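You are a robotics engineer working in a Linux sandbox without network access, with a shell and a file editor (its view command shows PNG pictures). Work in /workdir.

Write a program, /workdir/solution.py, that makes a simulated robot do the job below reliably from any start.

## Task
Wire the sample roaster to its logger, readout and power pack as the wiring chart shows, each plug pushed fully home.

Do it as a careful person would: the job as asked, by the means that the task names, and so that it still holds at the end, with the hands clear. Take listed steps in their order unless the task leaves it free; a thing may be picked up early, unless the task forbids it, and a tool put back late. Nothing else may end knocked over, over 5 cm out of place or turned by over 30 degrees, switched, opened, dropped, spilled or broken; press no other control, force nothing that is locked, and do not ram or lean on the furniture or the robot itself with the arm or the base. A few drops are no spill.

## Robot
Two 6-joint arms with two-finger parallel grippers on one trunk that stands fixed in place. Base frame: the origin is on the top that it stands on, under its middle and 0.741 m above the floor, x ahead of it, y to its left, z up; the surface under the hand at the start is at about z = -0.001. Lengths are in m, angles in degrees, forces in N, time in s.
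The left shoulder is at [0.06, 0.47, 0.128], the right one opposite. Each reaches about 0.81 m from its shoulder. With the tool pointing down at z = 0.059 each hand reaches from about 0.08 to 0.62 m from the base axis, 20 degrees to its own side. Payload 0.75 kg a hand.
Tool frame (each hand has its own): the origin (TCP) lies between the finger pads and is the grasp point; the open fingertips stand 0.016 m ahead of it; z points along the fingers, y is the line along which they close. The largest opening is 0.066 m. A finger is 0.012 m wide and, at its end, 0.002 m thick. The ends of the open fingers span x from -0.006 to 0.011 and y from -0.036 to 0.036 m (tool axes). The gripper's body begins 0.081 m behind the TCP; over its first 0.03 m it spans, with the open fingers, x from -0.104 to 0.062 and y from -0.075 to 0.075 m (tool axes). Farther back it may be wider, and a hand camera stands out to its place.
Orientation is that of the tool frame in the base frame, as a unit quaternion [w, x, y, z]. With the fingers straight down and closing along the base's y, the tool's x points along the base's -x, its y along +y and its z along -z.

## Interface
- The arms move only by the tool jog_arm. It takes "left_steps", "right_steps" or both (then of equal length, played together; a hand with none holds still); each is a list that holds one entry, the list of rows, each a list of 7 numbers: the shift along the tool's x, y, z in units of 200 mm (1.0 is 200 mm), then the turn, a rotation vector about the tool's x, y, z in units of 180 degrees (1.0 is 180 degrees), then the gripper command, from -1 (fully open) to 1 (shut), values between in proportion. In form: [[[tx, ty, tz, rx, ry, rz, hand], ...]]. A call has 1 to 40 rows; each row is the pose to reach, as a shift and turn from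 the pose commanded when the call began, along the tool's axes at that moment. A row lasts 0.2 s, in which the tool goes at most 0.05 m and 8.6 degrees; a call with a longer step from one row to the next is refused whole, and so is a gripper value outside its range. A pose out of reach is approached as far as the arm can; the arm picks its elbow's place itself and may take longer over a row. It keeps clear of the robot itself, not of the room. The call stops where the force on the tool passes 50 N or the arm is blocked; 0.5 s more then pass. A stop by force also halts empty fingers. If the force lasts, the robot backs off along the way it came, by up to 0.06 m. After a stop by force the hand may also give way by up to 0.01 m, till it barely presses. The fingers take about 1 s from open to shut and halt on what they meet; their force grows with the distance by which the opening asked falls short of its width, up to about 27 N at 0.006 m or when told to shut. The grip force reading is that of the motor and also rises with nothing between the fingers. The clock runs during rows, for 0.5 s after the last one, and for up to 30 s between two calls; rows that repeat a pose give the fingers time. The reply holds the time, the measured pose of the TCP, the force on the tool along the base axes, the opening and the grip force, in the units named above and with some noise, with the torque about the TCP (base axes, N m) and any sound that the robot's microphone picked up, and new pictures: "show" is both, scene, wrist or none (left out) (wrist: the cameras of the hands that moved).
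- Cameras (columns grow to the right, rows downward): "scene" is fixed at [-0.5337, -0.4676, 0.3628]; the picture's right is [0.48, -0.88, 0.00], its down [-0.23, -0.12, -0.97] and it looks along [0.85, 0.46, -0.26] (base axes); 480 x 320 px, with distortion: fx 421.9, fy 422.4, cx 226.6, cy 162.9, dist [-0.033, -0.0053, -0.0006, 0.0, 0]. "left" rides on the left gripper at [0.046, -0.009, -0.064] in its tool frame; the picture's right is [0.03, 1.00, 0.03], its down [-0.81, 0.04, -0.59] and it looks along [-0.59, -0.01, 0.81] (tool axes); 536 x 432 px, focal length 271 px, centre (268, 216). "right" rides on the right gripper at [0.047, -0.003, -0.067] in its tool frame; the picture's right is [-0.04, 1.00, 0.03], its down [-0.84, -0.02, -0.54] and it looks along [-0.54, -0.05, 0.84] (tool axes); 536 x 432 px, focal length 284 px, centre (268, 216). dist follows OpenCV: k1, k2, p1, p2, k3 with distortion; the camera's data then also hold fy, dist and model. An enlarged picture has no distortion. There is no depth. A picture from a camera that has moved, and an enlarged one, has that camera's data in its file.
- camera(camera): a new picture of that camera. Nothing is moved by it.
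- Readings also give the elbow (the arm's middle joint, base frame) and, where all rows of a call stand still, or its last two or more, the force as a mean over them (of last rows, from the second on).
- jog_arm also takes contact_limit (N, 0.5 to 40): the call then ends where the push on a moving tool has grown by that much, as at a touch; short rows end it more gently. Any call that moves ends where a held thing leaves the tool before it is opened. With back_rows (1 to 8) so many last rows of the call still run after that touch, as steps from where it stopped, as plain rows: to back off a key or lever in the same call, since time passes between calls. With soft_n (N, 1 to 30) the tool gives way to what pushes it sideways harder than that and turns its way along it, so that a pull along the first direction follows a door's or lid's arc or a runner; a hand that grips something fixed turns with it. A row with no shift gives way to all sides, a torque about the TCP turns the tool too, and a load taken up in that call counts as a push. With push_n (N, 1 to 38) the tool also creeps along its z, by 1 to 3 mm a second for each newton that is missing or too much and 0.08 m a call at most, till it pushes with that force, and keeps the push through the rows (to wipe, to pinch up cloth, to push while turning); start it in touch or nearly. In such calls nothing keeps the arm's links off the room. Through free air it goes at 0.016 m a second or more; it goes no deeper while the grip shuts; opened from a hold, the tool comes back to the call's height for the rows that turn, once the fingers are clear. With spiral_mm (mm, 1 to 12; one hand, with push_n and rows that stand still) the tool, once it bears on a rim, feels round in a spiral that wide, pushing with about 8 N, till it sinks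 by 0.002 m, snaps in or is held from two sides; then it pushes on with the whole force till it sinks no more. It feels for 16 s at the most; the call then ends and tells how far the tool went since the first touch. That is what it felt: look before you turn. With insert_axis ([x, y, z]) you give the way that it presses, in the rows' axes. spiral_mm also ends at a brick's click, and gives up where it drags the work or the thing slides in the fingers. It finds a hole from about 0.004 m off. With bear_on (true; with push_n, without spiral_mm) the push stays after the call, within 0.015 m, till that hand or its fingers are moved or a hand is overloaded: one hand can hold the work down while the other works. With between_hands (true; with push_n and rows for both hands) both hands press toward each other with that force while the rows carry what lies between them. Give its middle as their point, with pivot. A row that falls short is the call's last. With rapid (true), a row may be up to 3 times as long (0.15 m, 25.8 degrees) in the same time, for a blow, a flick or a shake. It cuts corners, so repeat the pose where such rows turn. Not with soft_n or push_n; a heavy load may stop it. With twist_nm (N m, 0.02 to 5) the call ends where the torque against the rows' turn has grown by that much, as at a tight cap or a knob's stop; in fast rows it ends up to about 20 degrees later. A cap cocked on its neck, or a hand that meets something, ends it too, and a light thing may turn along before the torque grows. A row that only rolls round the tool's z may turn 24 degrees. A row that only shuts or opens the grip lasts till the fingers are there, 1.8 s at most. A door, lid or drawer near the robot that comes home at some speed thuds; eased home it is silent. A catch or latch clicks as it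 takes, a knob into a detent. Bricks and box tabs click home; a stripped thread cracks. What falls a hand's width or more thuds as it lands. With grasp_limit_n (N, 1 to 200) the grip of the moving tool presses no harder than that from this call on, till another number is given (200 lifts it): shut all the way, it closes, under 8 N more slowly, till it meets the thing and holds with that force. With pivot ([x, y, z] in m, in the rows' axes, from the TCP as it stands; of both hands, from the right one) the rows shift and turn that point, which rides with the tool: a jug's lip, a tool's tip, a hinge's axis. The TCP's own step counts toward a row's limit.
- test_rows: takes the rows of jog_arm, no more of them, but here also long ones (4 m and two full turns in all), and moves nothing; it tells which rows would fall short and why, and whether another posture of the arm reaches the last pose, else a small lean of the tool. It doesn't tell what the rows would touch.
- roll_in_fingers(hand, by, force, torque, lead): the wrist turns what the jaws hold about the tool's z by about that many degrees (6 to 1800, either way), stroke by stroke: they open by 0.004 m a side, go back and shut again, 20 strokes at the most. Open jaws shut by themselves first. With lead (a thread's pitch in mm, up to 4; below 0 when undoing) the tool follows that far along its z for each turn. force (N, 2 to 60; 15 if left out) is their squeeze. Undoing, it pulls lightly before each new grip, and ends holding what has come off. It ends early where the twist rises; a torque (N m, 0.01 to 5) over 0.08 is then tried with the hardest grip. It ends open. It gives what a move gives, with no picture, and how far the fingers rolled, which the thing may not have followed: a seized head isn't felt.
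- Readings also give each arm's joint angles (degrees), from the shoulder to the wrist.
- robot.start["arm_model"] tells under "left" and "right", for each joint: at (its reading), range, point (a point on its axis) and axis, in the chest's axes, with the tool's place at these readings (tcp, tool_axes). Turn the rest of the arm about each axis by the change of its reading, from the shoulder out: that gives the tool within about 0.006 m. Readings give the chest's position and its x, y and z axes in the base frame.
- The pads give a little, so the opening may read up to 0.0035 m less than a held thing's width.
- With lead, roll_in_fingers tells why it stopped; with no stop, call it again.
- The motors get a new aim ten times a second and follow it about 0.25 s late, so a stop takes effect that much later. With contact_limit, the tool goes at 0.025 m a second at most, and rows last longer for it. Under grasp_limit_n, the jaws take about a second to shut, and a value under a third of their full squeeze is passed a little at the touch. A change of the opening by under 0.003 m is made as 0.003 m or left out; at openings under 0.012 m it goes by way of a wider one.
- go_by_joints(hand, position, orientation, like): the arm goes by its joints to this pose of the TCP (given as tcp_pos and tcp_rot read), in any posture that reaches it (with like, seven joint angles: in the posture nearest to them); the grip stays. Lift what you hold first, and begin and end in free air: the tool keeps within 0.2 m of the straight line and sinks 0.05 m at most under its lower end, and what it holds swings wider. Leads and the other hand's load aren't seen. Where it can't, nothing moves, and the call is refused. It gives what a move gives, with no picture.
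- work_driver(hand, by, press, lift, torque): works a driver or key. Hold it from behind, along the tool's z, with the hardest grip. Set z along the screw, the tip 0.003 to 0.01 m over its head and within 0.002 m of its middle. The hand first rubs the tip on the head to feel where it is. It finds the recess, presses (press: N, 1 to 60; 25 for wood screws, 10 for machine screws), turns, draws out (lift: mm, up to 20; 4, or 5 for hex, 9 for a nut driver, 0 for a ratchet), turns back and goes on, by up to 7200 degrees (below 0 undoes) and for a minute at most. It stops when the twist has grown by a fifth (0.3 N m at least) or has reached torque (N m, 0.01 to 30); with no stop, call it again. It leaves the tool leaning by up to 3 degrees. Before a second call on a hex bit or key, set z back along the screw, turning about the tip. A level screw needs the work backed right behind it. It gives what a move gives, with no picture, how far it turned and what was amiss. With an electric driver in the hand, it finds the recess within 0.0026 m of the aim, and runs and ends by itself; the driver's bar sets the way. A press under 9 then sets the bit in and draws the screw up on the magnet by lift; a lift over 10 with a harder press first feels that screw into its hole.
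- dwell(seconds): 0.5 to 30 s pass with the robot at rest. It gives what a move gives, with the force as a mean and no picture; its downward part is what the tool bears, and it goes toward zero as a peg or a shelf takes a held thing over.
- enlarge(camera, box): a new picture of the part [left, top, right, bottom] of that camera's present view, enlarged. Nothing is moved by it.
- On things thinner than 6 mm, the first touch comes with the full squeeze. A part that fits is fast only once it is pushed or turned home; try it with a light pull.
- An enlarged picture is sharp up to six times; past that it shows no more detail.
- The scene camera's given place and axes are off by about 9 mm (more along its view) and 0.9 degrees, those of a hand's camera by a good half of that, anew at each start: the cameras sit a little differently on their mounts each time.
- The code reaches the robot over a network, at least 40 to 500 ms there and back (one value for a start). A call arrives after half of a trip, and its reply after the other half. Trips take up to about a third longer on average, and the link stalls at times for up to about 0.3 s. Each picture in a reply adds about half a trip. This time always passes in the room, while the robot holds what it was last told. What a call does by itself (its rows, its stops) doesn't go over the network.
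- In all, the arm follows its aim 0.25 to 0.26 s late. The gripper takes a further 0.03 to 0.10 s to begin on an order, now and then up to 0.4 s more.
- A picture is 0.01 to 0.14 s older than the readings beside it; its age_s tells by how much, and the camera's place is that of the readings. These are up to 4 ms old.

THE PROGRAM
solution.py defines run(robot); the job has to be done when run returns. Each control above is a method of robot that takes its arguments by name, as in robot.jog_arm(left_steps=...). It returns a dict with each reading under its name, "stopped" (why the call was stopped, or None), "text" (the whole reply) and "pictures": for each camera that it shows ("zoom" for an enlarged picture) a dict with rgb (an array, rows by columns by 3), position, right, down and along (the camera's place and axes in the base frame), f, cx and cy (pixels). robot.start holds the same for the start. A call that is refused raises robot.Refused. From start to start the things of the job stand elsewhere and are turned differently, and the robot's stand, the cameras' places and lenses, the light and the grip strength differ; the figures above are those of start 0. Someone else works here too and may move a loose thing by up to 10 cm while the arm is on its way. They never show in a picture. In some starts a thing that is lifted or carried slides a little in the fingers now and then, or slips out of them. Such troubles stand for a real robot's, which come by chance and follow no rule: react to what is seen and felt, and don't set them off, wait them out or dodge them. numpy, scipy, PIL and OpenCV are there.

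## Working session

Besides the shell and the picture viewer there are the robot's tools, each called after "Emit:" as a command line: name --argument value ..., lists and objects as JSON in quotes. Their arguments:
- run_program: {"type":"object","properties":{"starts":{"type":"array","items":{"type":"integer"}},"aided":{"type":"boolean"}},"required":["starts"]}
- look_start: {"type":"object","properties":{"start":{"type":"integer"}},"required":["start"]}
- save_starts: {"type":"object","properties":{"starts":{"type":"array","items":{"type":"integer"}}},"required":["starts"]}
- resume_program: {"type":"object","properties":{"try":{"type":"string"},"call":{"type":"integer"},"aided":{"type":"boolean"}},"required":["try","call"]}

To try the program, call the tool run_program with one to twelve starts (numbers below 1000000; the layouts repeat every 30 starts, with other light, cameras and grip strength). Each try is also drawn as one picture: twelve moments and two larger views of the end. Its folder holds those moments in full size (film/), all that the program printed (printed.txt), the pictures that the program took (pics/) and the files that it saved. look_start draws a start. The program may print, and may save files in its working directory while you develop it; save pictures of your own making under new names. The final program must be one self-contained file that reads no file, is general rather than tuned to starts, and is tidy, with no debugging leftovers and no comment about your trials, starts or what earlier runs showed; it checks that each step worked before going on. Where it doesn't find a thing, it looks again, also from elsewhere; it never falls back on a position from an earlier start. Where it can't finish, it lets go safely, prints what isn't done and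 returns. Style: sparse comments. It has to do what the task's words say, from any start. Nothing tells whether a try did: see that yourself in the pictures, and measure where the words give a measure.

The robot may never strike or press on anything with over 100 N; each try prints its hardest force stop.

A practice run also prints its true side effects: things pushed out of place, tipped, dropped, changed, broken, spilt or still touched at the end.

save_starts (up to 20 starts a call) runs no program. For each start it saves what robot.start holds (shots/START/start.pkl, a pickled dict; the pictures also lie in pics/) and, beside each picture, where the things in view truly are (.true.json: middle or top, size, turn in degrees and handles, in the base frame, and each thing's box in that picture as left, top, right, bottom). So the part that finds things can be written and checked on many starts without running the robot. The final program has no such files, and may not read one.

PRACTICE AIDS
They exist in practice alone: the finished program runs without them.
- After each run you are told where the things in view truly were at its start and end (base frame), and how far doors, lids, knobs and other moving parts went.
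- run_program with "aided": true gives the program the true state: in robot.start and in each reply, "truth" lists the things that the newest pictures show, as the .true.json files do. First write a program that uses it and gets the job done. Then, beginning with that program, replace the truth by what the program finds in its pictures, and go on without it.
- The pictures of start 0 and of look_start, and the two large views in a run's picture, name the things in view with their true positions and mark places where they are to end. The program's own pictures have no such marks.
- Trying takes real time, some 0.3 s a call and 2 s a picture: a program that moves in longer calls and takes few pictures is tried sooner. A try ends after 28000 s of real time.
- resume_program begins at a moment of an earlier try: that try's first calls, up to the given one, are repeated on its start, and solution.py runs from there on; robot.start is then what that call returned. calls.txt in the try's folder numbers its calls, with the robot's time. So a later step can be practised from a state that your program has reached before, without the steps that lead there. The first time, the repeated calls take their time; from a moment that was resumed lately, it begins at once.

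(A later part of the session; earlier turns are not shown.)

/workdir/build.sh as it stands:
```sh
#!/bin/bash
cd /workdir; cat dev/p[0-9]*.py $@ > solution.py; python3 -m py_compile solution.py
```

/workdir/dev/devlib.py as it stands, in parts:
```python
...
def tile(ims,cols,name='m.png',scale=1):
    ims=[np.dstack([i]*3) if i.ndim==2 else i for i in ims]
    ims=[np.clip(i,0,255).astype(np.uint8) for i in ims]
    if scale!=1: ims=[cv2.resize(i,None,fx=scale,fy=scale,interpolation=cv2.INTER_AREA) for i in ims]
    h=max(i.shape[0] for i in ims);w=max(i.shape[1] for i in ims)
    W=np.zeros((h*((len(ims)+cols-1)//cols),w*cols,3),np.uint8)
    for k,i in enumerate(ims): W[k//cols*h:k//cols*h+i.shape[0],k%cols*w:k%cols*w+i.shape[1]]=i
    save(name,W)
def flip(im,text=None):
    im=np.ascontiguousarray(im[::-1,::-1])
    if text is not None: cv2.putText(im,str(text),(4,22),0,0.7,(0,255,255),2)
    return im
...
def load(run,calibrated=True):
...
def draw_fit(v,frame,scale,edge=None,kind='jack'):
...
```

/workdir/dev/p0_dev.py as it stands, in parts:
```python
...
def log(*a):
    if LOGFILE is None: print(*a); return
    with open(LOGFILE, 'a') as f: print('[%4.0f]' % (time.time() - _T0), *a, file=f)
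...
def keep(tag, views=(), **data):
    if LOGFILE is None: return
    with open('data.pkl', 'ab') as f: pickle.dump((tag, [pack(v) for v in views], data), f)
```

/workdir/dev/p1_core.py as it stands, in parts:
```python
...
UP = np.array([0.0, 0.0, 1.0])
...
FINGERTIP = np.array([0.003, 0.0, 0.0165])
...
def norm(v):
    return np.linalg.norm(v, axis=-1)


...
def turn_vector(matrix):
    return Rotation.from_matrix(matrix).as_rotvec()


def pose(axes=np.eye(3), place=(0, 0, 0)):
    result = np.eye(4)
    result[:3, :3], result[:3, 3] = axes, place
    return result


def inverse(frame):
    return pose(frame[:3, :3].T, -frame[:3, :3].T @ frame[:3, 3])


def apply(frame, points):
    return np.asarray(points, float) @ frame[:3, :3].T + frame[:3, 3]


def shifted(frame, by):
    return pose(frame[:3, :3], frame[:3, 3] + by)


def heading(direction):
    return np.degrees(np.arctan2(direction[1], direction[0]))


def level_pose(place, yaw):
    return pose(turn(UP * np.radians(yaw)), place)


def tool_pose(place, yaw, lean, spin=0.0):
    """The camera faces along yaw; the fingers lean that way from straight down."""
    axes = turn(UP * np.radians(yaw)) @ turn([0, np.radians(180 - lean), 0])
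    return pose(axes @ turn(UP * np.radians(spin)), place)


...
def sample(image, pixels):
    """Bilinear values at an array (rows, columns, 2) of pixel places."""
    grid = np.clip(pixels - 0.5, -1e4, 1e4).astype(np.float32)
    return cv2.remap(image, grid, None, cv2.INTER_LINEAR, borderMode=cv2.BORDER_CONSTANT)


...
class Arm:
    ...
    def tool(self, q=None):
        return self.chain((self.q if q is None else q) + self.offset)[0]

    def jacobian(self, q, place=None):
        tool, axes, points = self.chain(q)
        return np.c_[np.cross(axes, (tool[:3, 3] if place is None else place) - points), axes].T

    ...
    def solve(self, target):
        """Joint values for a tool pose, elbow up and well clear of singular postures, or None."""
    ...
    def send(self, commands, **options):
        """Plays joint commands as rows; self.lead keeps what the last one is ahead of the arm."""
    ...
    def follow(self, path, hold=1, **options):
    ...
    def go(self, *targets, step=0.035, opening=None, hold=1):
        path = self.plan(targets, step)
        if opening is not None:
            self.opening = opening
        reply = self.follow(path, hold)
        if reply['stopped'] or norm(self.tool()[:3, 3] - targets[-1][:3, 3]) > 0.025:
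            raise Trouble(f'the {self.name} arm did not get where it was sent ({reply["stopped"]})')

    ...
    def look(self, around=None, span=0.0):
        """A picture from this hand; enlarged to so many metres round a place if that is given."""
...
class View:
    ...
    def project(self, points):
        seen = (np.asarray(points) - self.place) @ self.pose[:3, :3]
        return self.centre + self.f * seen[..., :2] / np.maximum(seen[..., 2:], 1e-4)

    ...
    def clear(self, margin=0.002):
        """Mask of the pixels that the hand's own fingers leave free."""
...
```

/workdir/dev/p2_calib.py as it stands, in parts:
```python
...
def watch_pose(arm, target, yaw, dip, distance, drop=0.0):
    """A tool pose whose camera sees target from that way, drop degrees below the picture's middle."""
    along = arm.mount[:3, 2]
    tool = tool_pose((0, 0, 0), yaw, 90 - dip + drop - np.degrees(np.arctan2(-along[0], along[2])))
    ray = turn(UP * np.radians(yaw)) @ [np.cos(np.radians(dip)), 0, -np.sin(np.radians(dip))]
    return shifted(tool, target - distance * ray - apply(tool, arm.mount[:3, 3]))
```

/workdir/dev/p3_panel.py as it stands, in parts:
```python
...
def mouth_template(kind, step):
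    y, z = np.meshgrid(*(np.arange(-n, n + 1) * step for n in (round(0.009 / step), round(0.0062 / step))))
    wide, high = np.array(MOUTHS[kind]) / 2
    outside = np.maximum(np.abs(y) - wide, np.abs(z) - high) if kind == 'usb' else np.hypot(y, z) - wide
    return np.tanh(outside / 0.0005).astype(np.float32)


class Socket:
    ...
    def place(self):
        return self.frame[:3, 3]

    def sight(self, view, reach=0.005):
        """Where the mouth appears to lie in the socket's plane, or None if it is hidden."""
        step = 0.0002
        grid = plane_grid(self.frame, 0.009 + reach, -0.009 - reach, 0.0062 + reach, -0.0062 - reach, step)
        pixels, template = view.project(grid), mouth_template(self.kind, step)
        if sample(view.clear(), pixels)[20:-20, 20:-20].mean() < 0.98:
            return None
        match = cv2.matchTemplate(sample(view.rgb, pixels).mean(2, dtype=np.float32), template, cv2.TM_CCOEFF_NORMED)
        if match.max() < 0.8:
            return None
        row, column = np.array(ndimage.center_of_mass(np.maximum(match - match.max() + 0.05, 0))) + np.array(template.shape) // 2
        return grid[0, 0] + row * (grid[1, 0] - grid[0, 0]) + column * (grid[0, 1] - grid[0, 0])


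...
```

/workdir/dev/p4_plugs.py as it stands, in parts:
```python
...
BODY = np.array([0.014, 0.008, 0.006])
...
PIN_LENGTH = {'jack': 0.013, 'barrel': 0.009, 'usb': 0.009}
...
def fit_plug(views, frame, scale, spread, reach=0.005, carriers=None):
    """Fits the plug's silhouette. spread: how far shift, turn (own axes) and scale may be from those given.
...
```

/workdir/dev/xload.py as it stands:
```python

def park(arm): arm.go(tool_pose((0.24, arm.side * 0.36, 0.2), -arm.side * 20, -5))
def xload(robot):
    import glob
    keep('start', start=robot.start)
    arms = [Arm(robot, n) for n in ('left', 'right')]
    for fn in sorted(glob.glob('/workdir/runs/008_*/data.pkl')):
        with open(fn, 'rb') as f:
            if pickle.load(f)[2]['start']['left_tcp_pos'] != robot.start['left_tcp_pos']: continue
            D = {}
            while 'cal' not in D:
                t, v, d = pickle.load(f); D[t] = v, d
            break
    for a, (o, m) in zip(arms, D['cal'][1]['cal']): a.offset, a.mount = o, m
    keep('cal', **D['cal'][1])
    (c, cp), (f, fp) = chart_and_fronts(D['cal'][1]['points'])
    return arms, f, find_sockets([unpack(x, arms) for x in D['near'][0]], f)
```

View /workdir/start0/pics/000_scene.png

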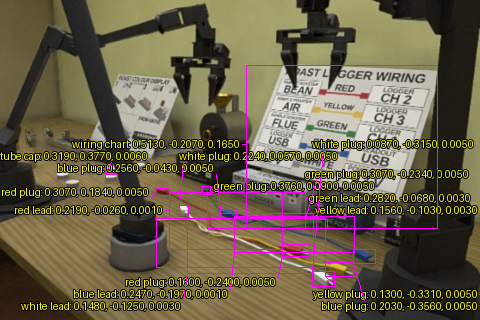

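```bash
cd /workdir && cat > tmp/v1.py <<'E'
exec(open('/workdir/dev/devlib.py').read())
arms,R=load('runs/008_start19')
D={t:(v,d) for t,v,d in R}
tile([flip(v.rgb,i) for i,v in enumerate(D['first'][0][:3]+D['first'][0][6:9]+D['near'][0][2:3]+D['near'][0][7:8]+D['table'][0][:1])],3)
st=D['start'][1]['start']
print(st.keys())
E
python3 tmp/v1.py; ls runs; cat shots/19/pics/*left*.true.json 2>/dev/null | head -50; ls shots/19
```

```text
dict_keys(['stopped', 'text', 't', 'left_tcp_pos', 'left_tcp_rot', 'left_force', 'left_ft_torque', 'left_grip_width', 'left_finger_force', 'left_joint angles', 'left_elbow', 'right_tcp_pos', 'right_tcp_rot', 'right_force', 'right_ft_torque', 'right_grip_width', 'right_finger_force', 'right_joint angles', 'right_elbow', 'chest position', 'chest axes', 'truth', 'pictures', 'arm_model'])
002_start1
005_start0
006_start1
006_start2
007_start2
008_start1
008_start11
008_start14
008_start19
008_start2
008_start30
009_start19
{"time_s": 0.0, "things": [{"name": "red lead", "centre": [0.272, 0.048, -0.003], "corners": [[0.227, -0.156, 0.001], [0.227, -0.156, 0.001], [0.336, 0.246, 0.001], [0.336, 0.246, 0.001]], "top_z": 0.001, "box": [244, 0, 449, 96]}, {"name": "red plug", "centre": [0.347, 0.267, 0.001], "size": [0.017, 0.013, 0.053], "yaw": -28.0, "tilt": 90, "foot_top_z": [-0.005, 0.007], "box": [444, 91, 477, 119]}, {"name": "red plug", "centre": [0.223, -0.18, 0.001], "size": [0.017, 0.013, 0.053], "yaw": 171.0, "tilt": 90, "foot_top_z": [-0.005, 0.007]}, {"name": "yellow lead", "centre": [0.307, -0.108, -0.002], "corners": [[0.256, -0.311, 0.001], [0.256, -0.311, 0.001], [0.353, 0.095, 0.001], [0.353, 0.095, 0.001]], "top_z": 0.001, "box": [0, 42, 304, 114]}, {"name": "yellow plug", "centre": [0.354, 0.119, 0.001], "size": [0.017, 0.013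, 0.053], "yaw": -3.0, "tilt": 90, "foot_top_z": [-0.005, 0.007], "box": [303, 103, 353, 124]}, {"name": "yellow plug", "centre": [0.251, -0.335, 0.001], "size": [0.017, 0.013, 0.053], "yaw": 168.0, "tilt": 90, "foot_top_z": [-0.005, 0.007]}, {"name": "green lead", "centre": [0.313, -0.071, -0.003], "corners": [[0.316, 0.098, 0.001], [0.304, -0.241, 0.001], [0.304, -0.241, 0.001], [0.316, 0.098, 0.001]], "top_z": 0.001, "box": [0, 55, 312, 83]}, {"name": "green plug", "centre": [0.319, 0.122, 0.001], "size": [0.017, 0.013, 0.053], "yaw": -6.0, "tilt": 90, "foot_top_z": [-0.005, 0.007], "box": [311, 65, 363, 89]}, {"name": "green plug", "centre": [0.3, -0.265, 0.001], "size": [0.017, 0.013, 0.053], "yaw": 170.0, "tilt": 90, "foot_top_z": [-0.005, 0.007]}, {"name": "blue lead", "centre": [0.331, -0.197, -0.001], "corners": [[0.298, -0.054, 0.004], [0.342, -0.336, 0.001], [0.342, -0.336, 0.001], [0.298, -0.054, 0.004]], "top_z": 0.004, "box": [0, 49, 137, 88]}, {"name": "blue plug", "centre": [0.292, -0.033, 0.002], "size": [0.017, 0.013, 0.048], "yaw": 17.0, "tilt": 85, "foot_top_z": [-0.006, 0.011], "box": [136, 25, 195, 60]}, {"name": "blue plug", "centre": [0.335, -0.357, 0.001], "size": [0.017, 0.013, 0.048], "yaw": 164.0, "tilt": 90, "foot_top_z": [-0.005, 0.007]}, {"name": "white lead", "centre": [0.153, -0.027, -0.003], "corners": [[0.09, 0.138, 0.001], [0.2, -0.198, 0.001], [0.2, -0.198, 0.001], [0.09, 0.138, 0.001]], "top_z": 0.001}, {"name": "white plug", "centre": [0.21, -0.218, 0.001], "size": [0.017, 0.013, 0.048], "yaw": -153.0, "tilt": 90, "foot_top_z": [-0.005, 0.007]}, {"name": "wiring chart", "centre": [0.582, -0.2, 0.157], "size": [0.419, 0.182, 0.325], "yaw": -96.0, "tilt": 0, "foot_top_z": [-0.005, 0.32], "box": [0, 251, 239, 432]}, {"name": "tube cap",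 "centre": [0.312, 0.346, 0.002], "size": [0.03, 0.03, 0.014], "yaw": -97.0, "tilt": 0, "foot_top_z": [-0.005, 0.009], "box": [526, 62, 536, 87]}]}pics
start.pkl
```

View /workdir/tmp/m.png

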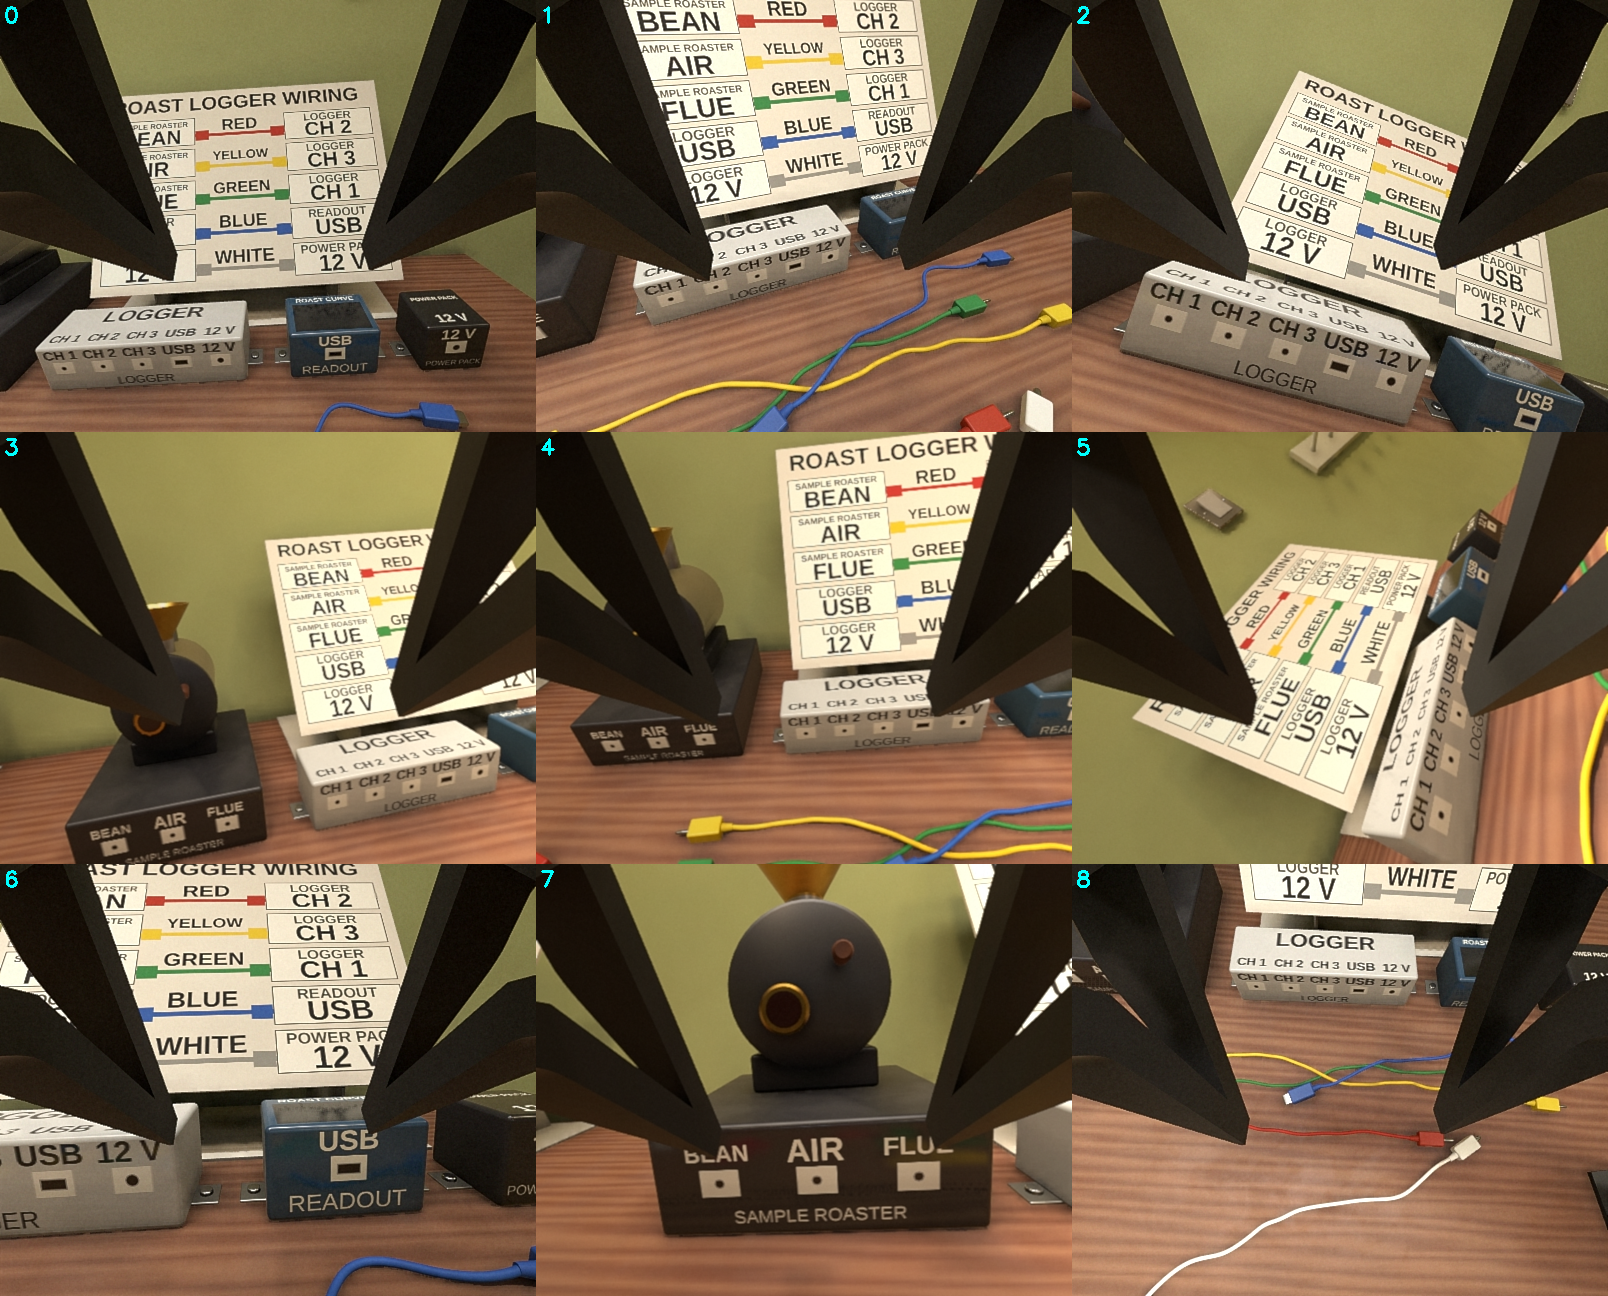

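```bash
cd /workdir && cat > dev/main_x.py <<'E'
def settle(arm, target, tol=0.0006, tries=6):
    goal = arm.solve(target)
    for k in range(tries):
        e = target[:3, 3] - arm.tool()[:3, 3]
        log('   settle', (e * 1000).round(1), np.degrees(goal - arm.q).round(2), np.degrees(arm.lead).round(2))
        if norm(e) < tol: break
        arm.follow([goal], hold=1)
def grasp_pose(plug, lean):
    T = tool_pose((0, 0, 0), heading(plug[:3, 0]), lean)
    return shifted(T, plug[:3, 3] - apply(T, FINGERTIP))
def rep(tag, arm, r):
    log(tag, r['text'].replace('\n', ' | ')[:900])
def run(robot):
    (left, right), fr, S = xload(robot)
    log([(s.kind, s.place.round(4)) for s in S])
    t = [t for t in robot.start['truth'] if t['name'] == 'yellow plug' and t['centre'][1] < -0.1][0]
    plug = level_pose(t['centre'], t['yaw'] + 90); scale = 1.03
    arm = right; lean = 30
    G = grasp_pose(plug, lean)
    arm.go(shifted(G, 0.09 * UP)); v0 = arm.look(plug[:3, 3], 0.06)
    arm.go(shifted(G, 0.03 * UP), opening=0.04); v1 = arm.look(plug[:3, 3], 0.06)
    plug, scale, share = fit_plug([v0, v1], plug, scale, np.array([.004, .004, .003, .05, .05, .1, .03]))
    log('fit', plug[:3, 3], heading(plug[:3, 0]), plug[2, :3], scale, share, t)
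    keep('bench', [v0, v1], plug=plug, scale=scale)
    G = grasp_pose(plug, lean)
    arm.go(shifted(G, 0.015 * UP), opening=0.026, step=0.01); settle(arm, shifted(G, 0.015 * UP), 0.001)
    arm.go(G, step=0.005); settle(arm, G, 0.001)
    keep('down', [arm.look(plug[:3, 3], 0.06)], plug=plug, scale=scale)
    arm.opening = 0; rep('shut', arm, arm.send([arm.q + arm.lead] * 3))
    held = inverse(arm.tool()) @ plug
    def refit(tag):
        v = arm.look(apply(arm.tool() @ held, [0.005, 0, 0]), 0.055)
        h, s, share = fit_plug([v], held, scale, np.array([.003, .002, .003, .05, .15, .05, .0001]), 0.004, [v.tool])
        log(tag, (h[:3, 3] * 1000).round(2), np.degrees(turn_vector(held[:3, :3].T @ h[:3, :3])).round(1), share, arm.width)
        keep(tag, [v], plug=v.tool @ h, scale=scale)
        return h, v
    held, _ = refit('shut')
    arm.go(shifted(G, 0.05 * UP)); held, _ = refit('lift')
    s = S[5]; reach = (BODY[0] + PIN_LENGTH[s.kind]) * scale
    def aim(gap): return s.frame @ pose(place=[-gap - reach, 0, 0]) @ inverse(held)
    left.go(watch_pose(left, apply(s.frame, [-0.02, 0, 0]), heading(fr[:3, 0]) - 80, 25, 0.26, 15))
    arm.go(shifted(aim(0.05), 0.03 * UP), aim(0.02))
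    for gap in (0.02, 0.008):
        arm.go(aim(gap), step=0.005)
        held, v = refit('front')
        p = s.sight(v); log('sight', None if p is None else apply(inverse(s.frame), p) * 1000)
        if p is not None: s.frame[:3, 3] = p
    arm.go(aim(0.003), step=0.003); settle(arm, aim(0.003), 0.0005, 8)
    keep('side', [left.look(apply(s.frame, [-0.02, 0, 0]), 0.06)], plug=arm.tool() @ held, scale=scale)
    axis = arm.tool()[:3, :3].T @ s.frame[:3, 0]
    r = arm.send([arm.q + arm.lead] * 10, push_n=30, spiral_mm=3, insert_axis=axis.tolist()); rep('push', arm, r)
    log(apply(inverse(s.frame) @ arm.tool() @ held, [BODY[0] * scale, 0, 0]) * 1000)
    held, v = refit('in')
    log(apply(inverse(s.frame) @ arm.tool() @ held, [BODY[0] * scale, 0, 0]) * 1000)
    keep('side', [left.look(apply(s.frame, [-0.02, 0, 0]), 0.06)], plug=arm.tool() @ held, scale=scale)
    arm.lead[:] = 0
    arm.opening = 0.026; rep('open', arm, arm.send([arm.q] * 3)); log(np.degrees(arm.lead))
    keep('side', [left.look(apply(s.frame, [-0.02, 0, 0]), 0.06)], plug=arm.tool() @ held, scale=scale)
    arm.go(shifted(arm.tool(), 0.03 * UP - 0.02 * s.frame[:3, 0]))
    keep('side', [left.look(apply(s.frame, [-0.02, 0, 0]), 0.06), arm.look(apply(s.frame, [-0.01, 0, 0]), 0.06)], plug=s.frame @ pose(place=[-BODY[0] * scale, 0, 0]), scale=scale)
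E
sed -i 's/^BODY = .*/BODY = np.array([0.01416, 0.008, 0.00616])/; s/^ROUNDING = .*/ROUNDING = 0.0016/' dev/p4_plugs.py
./build.sh dev/xload.py dev/main_x.py
cat > tmp/show.py <<'E'
exec(open('/workdir/dev/devlib.py').read())
arms,R=load(sys.argv[1])
tags=sys.argv[2].split(',') if len(sys.argv)>2 and sys.argv[2]!='-' else None
sl=eval('slice(%s)'%sys.argv[3]) if len(sys.argv)>3 else slice(None)
ims=[]
for k,(t,vs,d) in enumerate(R):
    if tags and t not in tags or not tags and 'plug' not in d: continue
    for v in vs: ims.append((k,t,v,d))
print(len(ims)); ims=ims[sl]
out=[]
for k,t,v,d in ims:
    try: im=draw_fit(v,d['plug'],d['scale'],kind=d.get('kind','jack')) if 'plug' in d else v.rgb
    except Exception as e: im=v.rgb
    out.append(flip(cv2.resize(im,(400,322),interpolation=cv2.INTER_AREA),f'{k} {t}'))
tile(out,4)
E
```

```text
(no output)
```

Emit:
run_program --starts '[19]' --aided true

```text
start 19: the program ran to its end; ended at 62 s after 33 calls; force stops 0; side effects: none; picture: runs/010_start19/film.png
truly, at the start (base frame, m): red lead middle [0.272, 0.048, -0.003]; red plug middle [0.347, 0.267, 0.001], turned -28.0 degrees; red plug middle [0.223, -0.18, 0.001], turned 171.0 degrees; yellow lead middle [0.307, -0.108, -0.002]; yellow plug middle [0.354, 0.119, 0.001], turned -3.0 degrees; yellow plug middle [0.251, -0.335, 0.001], turned 168.0 degrees; green lead middle [0.313, -0.071, -0.003]; green plug middle [0.319, 0.122, 0.001], turned -6.0 degrees; green plug middle [0.3, -0.265, 0.001], turned 170.0 degrees; blue lead middle [0.331, -0.197, -0.001]; blue plug middle [0.292, -0.033, 0.002], turned 17.0 degrees; blue plug middle [0.335, -0.357, 0.001], turned 164.0 degrees; white lead middle [0.153, -0.027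, -0.003]; white plug middle [0.21, -0.218, 0.001], turned -153.0 degrees; wiring chart middle [0.582, -0.2, 0.157], turned -96.0 degrees; tube cap middle [0.312, 0.346, 0.002], turned -97.0 degrees
truly, at the end (base frame, m): red lead middle [0.272, 0.048, -0.003]; red plug middle [0.347, 0.267, 0.001], turned -28.0 degrees; red plug middle [0.223, -0.18, 0.001], turned 171.0 degrees; yellow lead middle [0.341, -0.02, 0.0]; yellow plug middle [0.37, 0.185, 0.001], turned 16.0 degrees; yellow plug middle [0.391, -0.115, 0.002], turned -68.0 degrees; green lead middle [0.313, -0.071, -0.003]; green plug middle [0.319, 0.122, 0.001], turned -6.0 degrees; green plug middle [0.3, -0.265, 0.001], turned 170.0 degrees; blue lead middle [0.33, -0.197, -0.001]; blue plug middle [0.293, -0.032, 0.003], turned 16.0 degrees; blue plug middle [0.336, -0.357, 0.001], turned 165.0 degrees; white lead middle [0.153, -0.027, -0.003]; white plug middle [0.21, -0.218, 0.001], turned -153.0 degrees; wiring chart middle [0.582, -0.2, 0.157], turned -96.0 degrees; tube cap middle [0.312, 0.346, 0.002], turned -97.0 degrees
```

```bash
cd /workdir && cat runs/010_start19/log.txt; python3 tmp/show.py 19
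```

```text
[   1] [('jack', array([0.4553, 0.2361, 0.0282])), ('jack', array([0.4496, 0.1829, 0.0283])), ('jack', array([0.4436, 0.1295, 0.0284])), ('jack', array([0.4292, 0.0148, 0.0287])), ('jack', array([ 0.4247, -0.028 ,  0.0288])), ('usb', array([ 0.4153, -0.1134,  0.0289])), ('barrel', array([ 0.4105, -0.156 ,  0.029 ])), ('usb', array([ 0.397 , -0.2796,  0.0292])), ('barrel', array([ 0.3827, -0.4089,  0.0295]))]
[   5] fit [ 0.252  -0.3318  0.0024] -101.80265512370046 [-0.0043  0.0023  1.    ] 1.0388911914427874 0.9864864864864865 {'name': 'yellow plug', 'centre': [0.251, -0.335, 0.001], 'size': [0.017, 0.013, 0.053], 'yaw': 168.0, 'tilt': 90, 'foot_top_z': [-0.005, 0.007]}
[   6]    settle [ 0.3 -0.  -0.5] [-0.1   0.04  0.02  0.03 -0.16  0.01] [ 0.08  0.63  0.47 -0.21 -0.17  0.21]
[   7]    settle [-1.8 -1.3  0.1] [-0.04 -0.29  0.4   0.19 -0.06  0.24] [-0.22  0.54  0.82 -0.04 -0.15  0.4 ]
[   8]    settle [ 0.1 -0.7 -0.9] [-0.1   0.44 -0.21 -0.    0.3   0.02] [-0.32 -0.29  0.56  0.15  0.12  0.4 ]
[   8]    settle [ 0.4 -0.7  0. ] [-0.18  0.15 -0.13  0.01  0.22 -0.17] [-0.49  0.75 -0.53  0.16  0.34  0.23]
[  10] shut t: 15.2 | left_tcp_pos: [0.2864, 0.0233, 0.2255] | left_tcp_rot: [-0.006, 0.004, 1.0, 0.012] | left_force: [-2.7, 5.1, -3.1] | left_mean force: [-2.63, 5.08, -2.62] | left_ft_torque: [-0.02, 0.0, -0.03] | left_grip_width: 0.0659 | left_finger_force: 0.0 | left_joint angles: [63.1, 34.2, 0.0, 39.9, 0.1, 107.5, 62.6] | left_elbow: [0.159, 0.276, 0.343] | right_tcp_pos: [0.2556, -0.3268, 0.0177] | right_tcp_rot: [0.171, 0.725, 0.637, -0.2] | right_force: [-2.4, -3.6, 0.8] | right_mean force: [-2.72, -3.15, 0.73] | right_ft_torque: [0.09, -0.01, 0.1] | right_grip_width: 0.0154 | right_finger_force: 32.9 | right_joint angles: [49.3, 11.5, 0.0, 125.9, -17.0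, 69.9, 156.4] | right_elbow: [0.1371, -0.3811, 0.41] | right joints allow a turn about the tool's z of: [10.0, -330.0] | chest position: [-0.0, 0.0002, 0.1279] | chest axes: [[1.0, 0.0, 0.0], [0.0, 1.0, 0.0], [0.0, 0.0, 1.0]]
[  11] shut [ 2.15 -0.4  16.76] [ 0.2  0.  -0.2] 1.0 0.0154
[  14] lift [ 1.7  -0.49 17.58] [-0.3 -0.2 -0. ] 0.9710144927536232 0.0154
[  32] front [ 1.78 -0.48 17.36] [-0.1  0.  -0.4] 1.0 0.0154
[  32] sight None
[  34] front [ 1.81 -0.48 17.33] [0. 0. 0.] 1.0 0.0154
[  34] sight None
[  37]    settle [-1.2  1.5  1.5] [ 0.21 -0.14 -0.1   0.13  0.12 -0.  ] [-0.29  0.49 -0.55  0.6  -0.05 -0.42]
[  39]    settle [-0.3  1.4  1. ] [ 0.2  -0.09  0.07 -0.44 -0.2   0.5 ] [ 0.38 -0.71 -0.48  0.16 -0.06  0.03]
[  41]    settle [-0.6  0.3  0.4] [ 0.09 -0.06  0.01  0.01  0.08  0.26] [ 0.46 -0.77  0.41 -0.14 -0.05  0.44]
[  42]    settle [-0.4  1.   1.1] [ 0.09 -0.07 -0.13  0.1   0.09  0.16] [ 0.56 -0.85  0.29 -0.04  0.21  0.58]
[  43]    settle [0.5 0.1 0. ] [-0.06 -0.01  0.01 -0.01 -0.13 -0.17] [ 0.48 -0.85 -0.39  0.14  0.08  0.39]
[  72] push t: 56.5 | left_tcp_pos: [0.3907, 0.0461, 0.1208] | left_tcp_rot: [0.26, 0.64, 0.679, -0.251] | left_force: [4.6, -4.9, -0.4] | left_mean force: [4.76, -4.69, -0.41] | left_ft_torque: [0.07, 0.06, -0.02] | left_grip_width: 0.0659 | left_finger_force: 0.1 | left_joint angles: [41.8, 20.3, 0.0, 93.3, 44.5, 43.3, -71.9] | left_elbow: [0.179, 0.364, 0.389] | right_tcp_pos: [0.3819, -0.0979, 0.051] | right_tcp_rot: [0.26, -0.004, 0.966, 0.002] | right_force: [-12.4, 1.8, 2.0] | right_mean force: [-10.28, 1.09, -0.74] | right_ft_torque: [-0.12, 0.29, -0.16] | right_grip_width: 0.0154 | right_finger_force: 32.7 | right_joint angles: [59.2, 23.8, 0.0, 97.3, -35.2, 48.0, 80.3] | right_elbow: [0.1499, -0.319, 0.3792] | right joints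 allow a turn about the tool's z of: [90.0, -250.0] | the right tool went since the first touch: [0.0003, 0.0003, -0.0001] | chest position: [-0.0, 0.0002, 0.1279] | ches
[  72] [-12.1734  10.1624   5.6912]
[  73] in [ 2.09 -0.45 16.88] [0.3 0.4 0.2] 1.0 0.0154
[  73] [-12.6402  10.2064   5.8511]
[  76] open t: 58.9 | left_tcp_pos: [0.3907, 0.0461, 0.1208] | left_tcp_rot: [0.26, 0.64, 0.679, -0.251] | left_force: [4.7, -4.5, 0.1] | left_mean force: [4.67, -4.54, -0.11] | left_ft_torque: [0.08, 0.1, -0.03] | left_grip_width: 0.0659 | left_finger_force: 0.1 | left_joint angles: [41.8, 20.3, 0.0, 93.3, 44.5, 43.3, -71.9] | left_elbow: [0.179, 0.364, 0.389] | right_tcp_pos: [0.4036, -0.1148, 0.0522] | right_tcp_rot: [0.268, 0.014, 0.963, -0.005] | right_force: [-4.2, -2.2, 0.1] | right_mean force: [-5.63, -0.86, 0.6] | right_ft_torque: [0.05, 0.07, -0.05] | right_grip_width: 0.0265 | right_finger_force: 0.1 | right_joint angles: [56.1, 23.8, 0.0, 97.4, -36.5, 47.5, 80.2] | right_elbow: [0.1579, -0.3241, 0.3788] | right joints allow a turn about the tool's z of: [90.0, -250.0] | chest position: [-0.0, 0.0002, 0.1279] | chest axes: [[1.0, 0.0, 0.0], [0.0, 1.0, 0.0], [0.0, 0.0, 1.0]]
[  76] [ 2.9826 -0.0027 -0.1143  1.3193  0.4615 -0.1542]
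13
```

View /workdir/tmp/m.png

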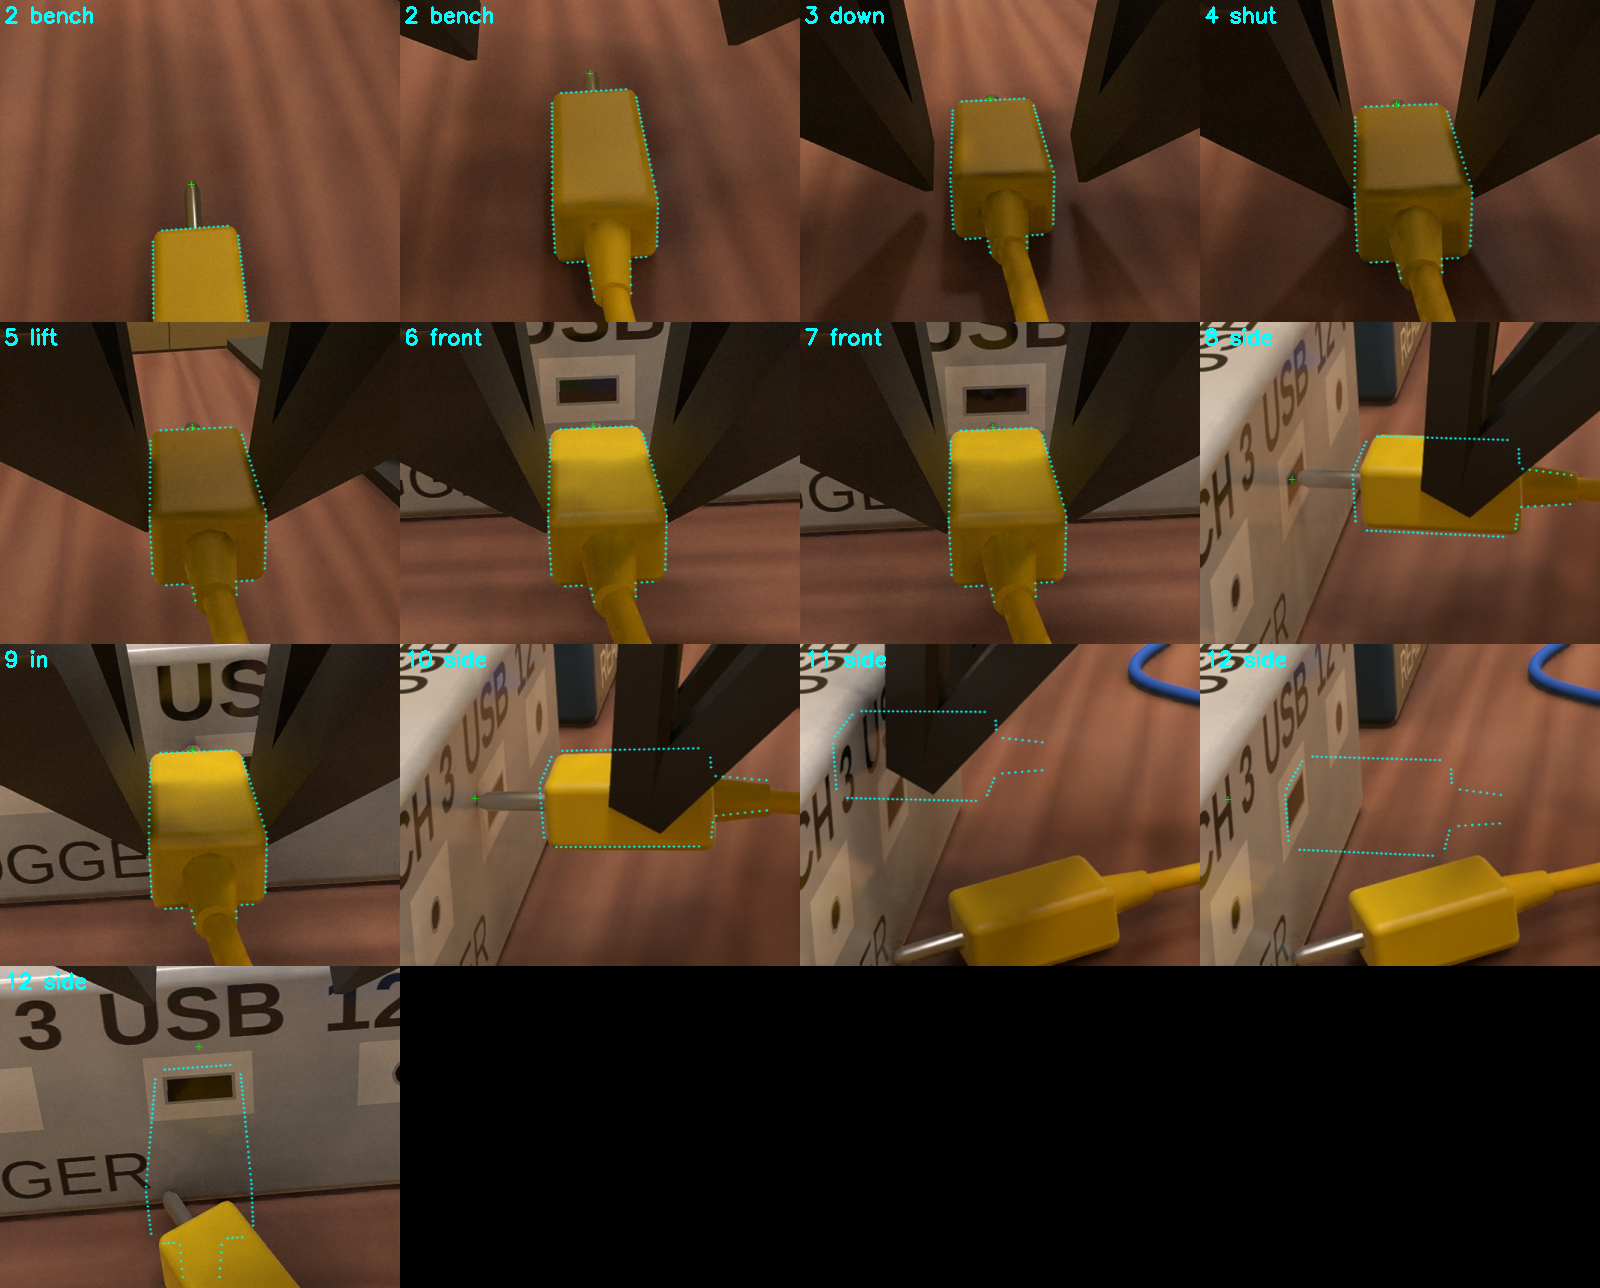

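```bash
cd /workdir && python3 - <<'E'
import re
s=open('dev/p3_panel.py').read()
old=s[s.index("        pixels, template = view.project(grid), mouth_template(self.kind, step)"):s.index("        row, column = np.array(ndimage.center_of_mass")]
new='''        pixels, template = view.project(grid), mouth_template(self.kind, step)
        match = cv2.matchTemplate(sample(view.rgb, pixels).mean(2, dtype=np.float32), template, cv2.TM_CCOEFF_NORMED)
        free = cv2.matchTemplate(np.float32(sample(view.clear(0.0005), pixels)), np.ones_like(template), cv2.TM_CCORR)
        if match.max() < 0.8 or free.flat[match.argmax()] < 0.95 * template.size:
            return None
'''
open('dev/p3_panel.py','w').write(s.replace(old,new))
s=open('dev/main_x.py').read()
s=s.replace("s = S[5];","s = min(S, key=lambda s: abs(s.place[1] + 0.07));")
a=s.index("    axis = arm.tool()[:3, :3].T"); b=s.index("    arm.go(shifted(arm.tool(), 0.03 * UP")
s=s[:a]+'''    K = np.array([43, 265, 227, 78, 37, 10.4])
    def where(): return apply(inverse(s.frame) @ arm.tool() @ held, [reach, 0, 0])
    def tell(tag, r):
        w = np.r_[r[arm.name + '_mean force'], r[arm.name + '_ft_torque']]
        tau = -arm.jacobian(arm.q).T @ w
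        log(tag, (where() * 1000).round(1), 'F', (w[:3] @ s.frame[:3, :3]).round(1), 'tau', tau.round(2), 'lead', np.degrees(arm.lead).round(2), r['stopped'], [x for x in r['text'].split('\\n') if not x.startswith(('left', 'right', 'chest', 't:'))])
    for gap in (0.001, -0.001, -0.003, -0.005):
        tell(gap, arm.follow([arm.solve(aim(gap))], hold=2))
    keep('side', [left.look(apply(s.frame, [-0.02, 0, 0]), 0.06)], plug=arm.tool() @ held, scale=scale)
    base = arm.lead.copy()
    for F in (2, 4, 6, 9, 12, 16, 20, 24, 28, 32, 20, 10, 0):
        J = arm.jacobian(arm.q + arm.offset, apply(arm.tool() @ held, [reach, 0, 0]))[:3]
        c = arm.solve(aim(-where()[0])) + base * (F > 0) + J.T @ s.frame[:3, 0] * F / K
        c0 = arm.q + arm.lead
        tell(F, arm.send([c0 + (c - c0) * p for p in (0.33, 0.66, 1, 1, 1)]))
    held, v = refit('in')
    log(apply(inverse(s.frame) @ arm.tool() @ held, [BODY[0] * scale, 0, 0]) * 1000)
    keep('side', [left.look(apply(s.frame, [-0.02, 0, 0]), 0.06)], plug=arm.tool() @ held, scale=scale)
    arm.opening = 0.026; tell('open', arm.send([arm.q] * 3))
    keep('side', [left.look(apply(s.frame, [-0.02, 0, 0]), 0.06)], plug=arm.tool() @ held, scale=scale)
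'''+s[b:]
open('dev/main_x.py','w').write(s)
E
./build.sh dev/xload.py dev/main_x.py
```

```text
(no output)
```

Emit:
run_program --starts '[19]' --aided true

```text
start 19: the program crashed; ended at 67 s after 46 calls; force stops 0; side effects: yellow lead b is still touched; picture: runs/011_start19/film.png
truly, at the start (base frame, m): red lead middle [0.272, 0.048, -0.003]; red plug middle [0.347, 0.267, 0.001], turned -28.0 degrees; red plug middle [0.223, -0.18, 0.001], turned 171.0 degrees; yellow lead middle [0.307, -0.108, -0.002]; yellow plug middle [0.354, 0.119, 0.001], turned -3.0 degrees; yellow plug middle [0.251, -0.335, 0.001], turned 168.0 degrees; green lead middle [0.313, -0.071, -0.003]; green plug middle [0.319, 0.122, 0.001], turned -6.0 degrees; green plug middle [0.3, -0.265, 0.001], turned 170.0 degrees; blue lead middle [0.331, -0.197, -0.001]; blue plug middle [0.292, -0.033, 0.002], turned 17.0 degrees; blue plug middle [0.335, -0.357, 0.001], turned 164.0 degrees; white lead middle [0.153, -0.027, -0.003]; white plug middle [0.21, -0.218, 0.001], turned -153.0 degrees; wiring chart middle [0.582, -0.2, 0.157], turned -96.0 degrees; tube cap middle [0.312, 0.346, 0.002], turned -97.0 degrees
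truly, at the end (base frame, m): red lead middle [0.272, 0.048, -0.003]; red plug middle [0.347, 0.267, 0.001], turned -28.0 degrees; red plug middle [0.223, -0.18, 0.001], turned 171.0 degrees; yellow lead middle [0.358, 0.013, 0.009]; yellow plug middle [0.361, 0.187, 0.001], turned -160.0 degrees; yellow plug middle [0.411, -0.027, 0.028], turned -97.0 degrees; green lead middle [0.315, -0.071, -0.003]; green plug middle [0.318, 0.123, 0.001], turned -5.0 degrees; green plug middle [0.301, -0.264, 0.001], turned 170.0 degrees; blue lead middle [0.33, -0.194, 0.0]; blue plug middle [0.296, -0.028, 0.004], turned 13.0 degrees; blue plug middle [0.336, -0.356, 0.001], turned 167.0 degrees; white lead middle [0.153, -0.027, -0.003]; white plug middle [0.075, 0.154, 0.001], turned 42.0 degrees; white plug middle [0.21, -0.218, 0.001], turned -153.0 degrees; wiring chart middle [0.582, -0.2, 0.157], turned -96.0 degrees
Traceback (most recent call last):
  File "solution.py", line 893, in run
    tell(F, arm.send([c0 + (c - c0) * p for p in (0.33, 0.66, 1, 1, 1)]))
            ~~~~~~~~^^^^^^^^^^^^^^^^^^^^^^^^^^^^^^^^^^^^^^^^^^^^^^^^^^^^
  File "solution.py", line 250, in send
    reply = self.robot.jog_arm(**{self.name + '_steps': [rows]}, **options)
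Refused: row 1 steps farther than a row can; nothing moved
```

```bash
cd /workdir && cut -c1-260 runs/011_start19/log.txt; python3 tmp/show.py 19 - 5,99
```

```text
[   1] [('jack', array([0.4553, 0.2361, 0.0282])), ('jack', array([0.4494, 0.1828, 0.0283])), ('jack', array([0.4436, 0.1295, 0.0284])), ('jack', array([0.4292, 0.0148, 0.0287])), ('jack', array([ 0.4247, -0.028 ,  0.0288])), ('usb', array([ 0.4153, -0.1134,  
[   5] fit [ 0.252  -0.3319  0.0021] -101.87888264685195 [-0.0029  0.0015  1.    ] 1.0406651522802544 0.9865771812080537 {'name': 'yellow plug', 'centre': [0.251, -0.335, 0.001], 'size': [0.017, 0.013, 0.053], 'yaw': 168.0, 'tilt': 90, 'foot_top_z': [-0.005, 0
[   6]    settle [ 0.3  0.7 -0.6] [ 0.07  0.17 -0.09 -0.03 -0.1   0.04] [-0.36  0.67  0.37 -0.26 -0.16  0.23]
[   7]    settle [-1.4 -1.1  0.3] [-0.25 -0.35  0.34  0.41 -0.14 -0.37] [-0.04  0.53  0.71  0.08 -0.17  0.01]
[   8]    settle [-0.  -1.6 -0.5] [-0.21  0.21  0.01 -0.05  0.2   0.03] [-0.38 -0.45  0.68  0.11  0.01 -0.17]
[   8]    settle [1.6 0.6 0.5] [-0.21  0.12 -0.35  0.02  0.15  0.08] [-0.59  0.73  0.34 -0.13  0.27 -0.09]
[   9]    settle [0.3 1.8 0.7] [ 0.13  0.08 -0.35  0.16  0.24  0.16] [-0.43  0.81 -0.75  0.02  0.5   0.36]
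[   9]    settle [-0.6  0.7  0.7] [ 0.18 -0.2   0.07  0.05 -0.01 -0.01] [ 0.36  0.61 -0.64  0.19  0.46  0.33]
[  10]    settle [-0.1  0.2 -1.3] [ 0.05  0.17  0.08 -0.02 -0.3  -0.01] [ 0.4  -0.47  0.48  0.17  0.16  0.32]
[  12] shut t: 19.9 | left_tcp_pos: [0.2864, 0.0233, 0.2255] | left_tcp_rot: [-0.006, 0.004, 1.0, 0.012] | left_force: [-2.6, 5.7, -2.3] | left_mean force: [-2.46, 4.96, -2.8] | left_ft_torque: [-0.02, -0.01, -0.01] | left_grip_width: 0.0659 | left_finger_forc
[  13] shut [ 2.71 -0.39 15.92] [ 0.5  0.2 -0.1] 1.0 0.0154
[  16] lift [ 2.39 -0.47 16.48] [-0.1  0.  -0.2] 0.9571428571428572 0.0154
[  34] front [ 2.49 -0.45 16.32] [-0.2 -0.1 -0.3] 1.0 0.0154
[  34] sight [ 0.     -0.1067  0.0749]
[  37] front [ 2.6  -0.44 16.05] [ 0.1  0.3 -0. ] 1.0 0.0154
[  37] sight None
[  39]    settle [ 0.3  0.2 -4.5] [-0.06  0.63 -0.32  0.18  0.06 -0.03] [-0.3   1.08 -0.86 -0.01  0.17 -0.23]
[  41]    settle [ 0.1 -0.5 -0.1] [-0.06  0.09 -0.2   0.2   0.31 -0.11] [-0.36  1.06 -0.86  0.35  0.45 -0.34]
[  42]    settle [-0.5 -0.8  1.8] [ 0.08 -0.46  0.58 -0.34 -0.28  0.27] [-0.28  0.61 -0.31  0.04  0.16 -0.09]
[  43]    settle [-1.4  0.5  1.8] [ 0.08 -0.29  0.1   0.29  0.03 -0.31] [ 0.26 -0.9   0.48  0.08 -0.09 -0.05]
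[  45]    settle [-0.6  1.   1.8] [ 0.03 -0.29  0.14  0.17 -0.27 -0.2 ] [ 0.29 -1.08  0.62  0.31 -0.33 -0.4 ]
[  47]    settle [ 0.8 -1.4 -1.7] [-0.    0.34 -0.19 -0.36  0.45  0.48] [ 0.29 -0.71  0.42 -0.02  0.06  0.02]
[  48]    settle [-0.3  0.5 -1.4] [-0.03  0.23 -0.25  0.32  0.09 -0.29] [ 0.26  0.84 -0.64  0.09  0.2  -0.01]
[  50]    settle [ 0.4 -0.5 -1.2] [-0.05  0.12  0.03 -0.03 -0.01 -0.19] [ 0.21  0.95 -0.59  0.12  0.18 -0.39]
[  54] 0.001 [-2.5  0.2  0.3] F [ 0.2  2.1 -1.5] tau [-0.42 -0.6   0.15 -0.15  0.42 -0.06] lead [-0.36 -0.63  0.5  -0.22 -0.43 -0.25] None []
[  56] -0.001 [1.1 0.3 0.3] F [-2.1 -4.2 -0. ] tau [ 0.21 -0.46 -1.37 -0.29 -0.93 -0.03] lead [-0.32  0.75 -0.58 -0.22 -0.12 -0.52] None []
[  57] -0.003 [1.6 0.9 1.1] F [-3.1 -7.2  0.2] tau [ 0.52 -0.49 -2.08 -0.32 -1.46 -0.04] lead [-0.51  0.78 -0.44  0.15 -0.06 -0.39] None []
[  59] -0.005 [ 3.5 -0.1 -0. ] F [-3.4 -6.3  0.8] tau [ 0.16 -0.2  -1.78 -0.35 -1.35 -0.03] lead [-0.59  0.92 -0.66  0.11 -0.1  -0.35] None []
[  62] 2 [ 4.8  0.2 -0.4] F [-7.  -7.9  1.2] tau [-1.18 -0.12 -2.33 -0.82 -1.64 -0.01] lead [-1.59  0.7  -0.21 -0.73 -0.34  0.02] None []
[  64] 4 [ 8.5  0.2 -0.2] F [-9.3 -6.   0.3] tau [-2.85 -0.62 -2.43 -1.34 -1.35  0.04] lead [-2.61  0.58 -0.02 -1.05 -0.32  0.2 ] None []
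[  66] 6 [ 9.5  0.2 -0.3] F [-14.6  -8.9   2.2] tau [-4.5   0.07 -3.07 -1.84 -2.04 -0.03] lead [-4.12  0.7  -0.26 -1.51 -0.56 -0.01] None []
[  68] 9 [10.7  0.  -0.1] F [-19.4  -9.2   3.1] tau [-6.72  0.45 -3.3  -2.51 -2.17 -0.04] lead [-5.91  0.67 -0.15 -2.24 -0.82 -0.01] None []
[  70] 12 [14.6  0.1 -0.4] F [-22.7  -4.5   5.9] tau [-9.73  2.24 -1.57 -2.84 -1.27  0.02] lead [0. 0. 0. 0. 0. 0.] stopped in row 5 (right hand): the arm was blocked; the commanded pose is now the measured one ['heard: snap', 'stops so far: 1', 'stopped in ro
[  72] 16 [14.6  0.1 -0.4] F [-24.2  -5.5   5.5] tau [-10.11   1.92  -2.1   -3.04  -1.52  -0.  ] lead [0. 0. 0. 0. 0. 0.] stopped in row 5 (right hand): the arm was blocked; the commanded pose is now the measured one ['stops so far: 2', 'stopped in row 5 (righ
[  74] 20 [14.7  0.1 -0.7] F [-32.7 -13.8   7.4] tau [-11.86   2.06  -4.47  -3.93  -3.35   0.05] lead [0. 0. 0. 0. 0. 0.] stopped in row 5 (right hand): the arm was blocked; the commanded pose is now the measured one ['stops so far: 3', 'stopped in row 5 (righ
9
```

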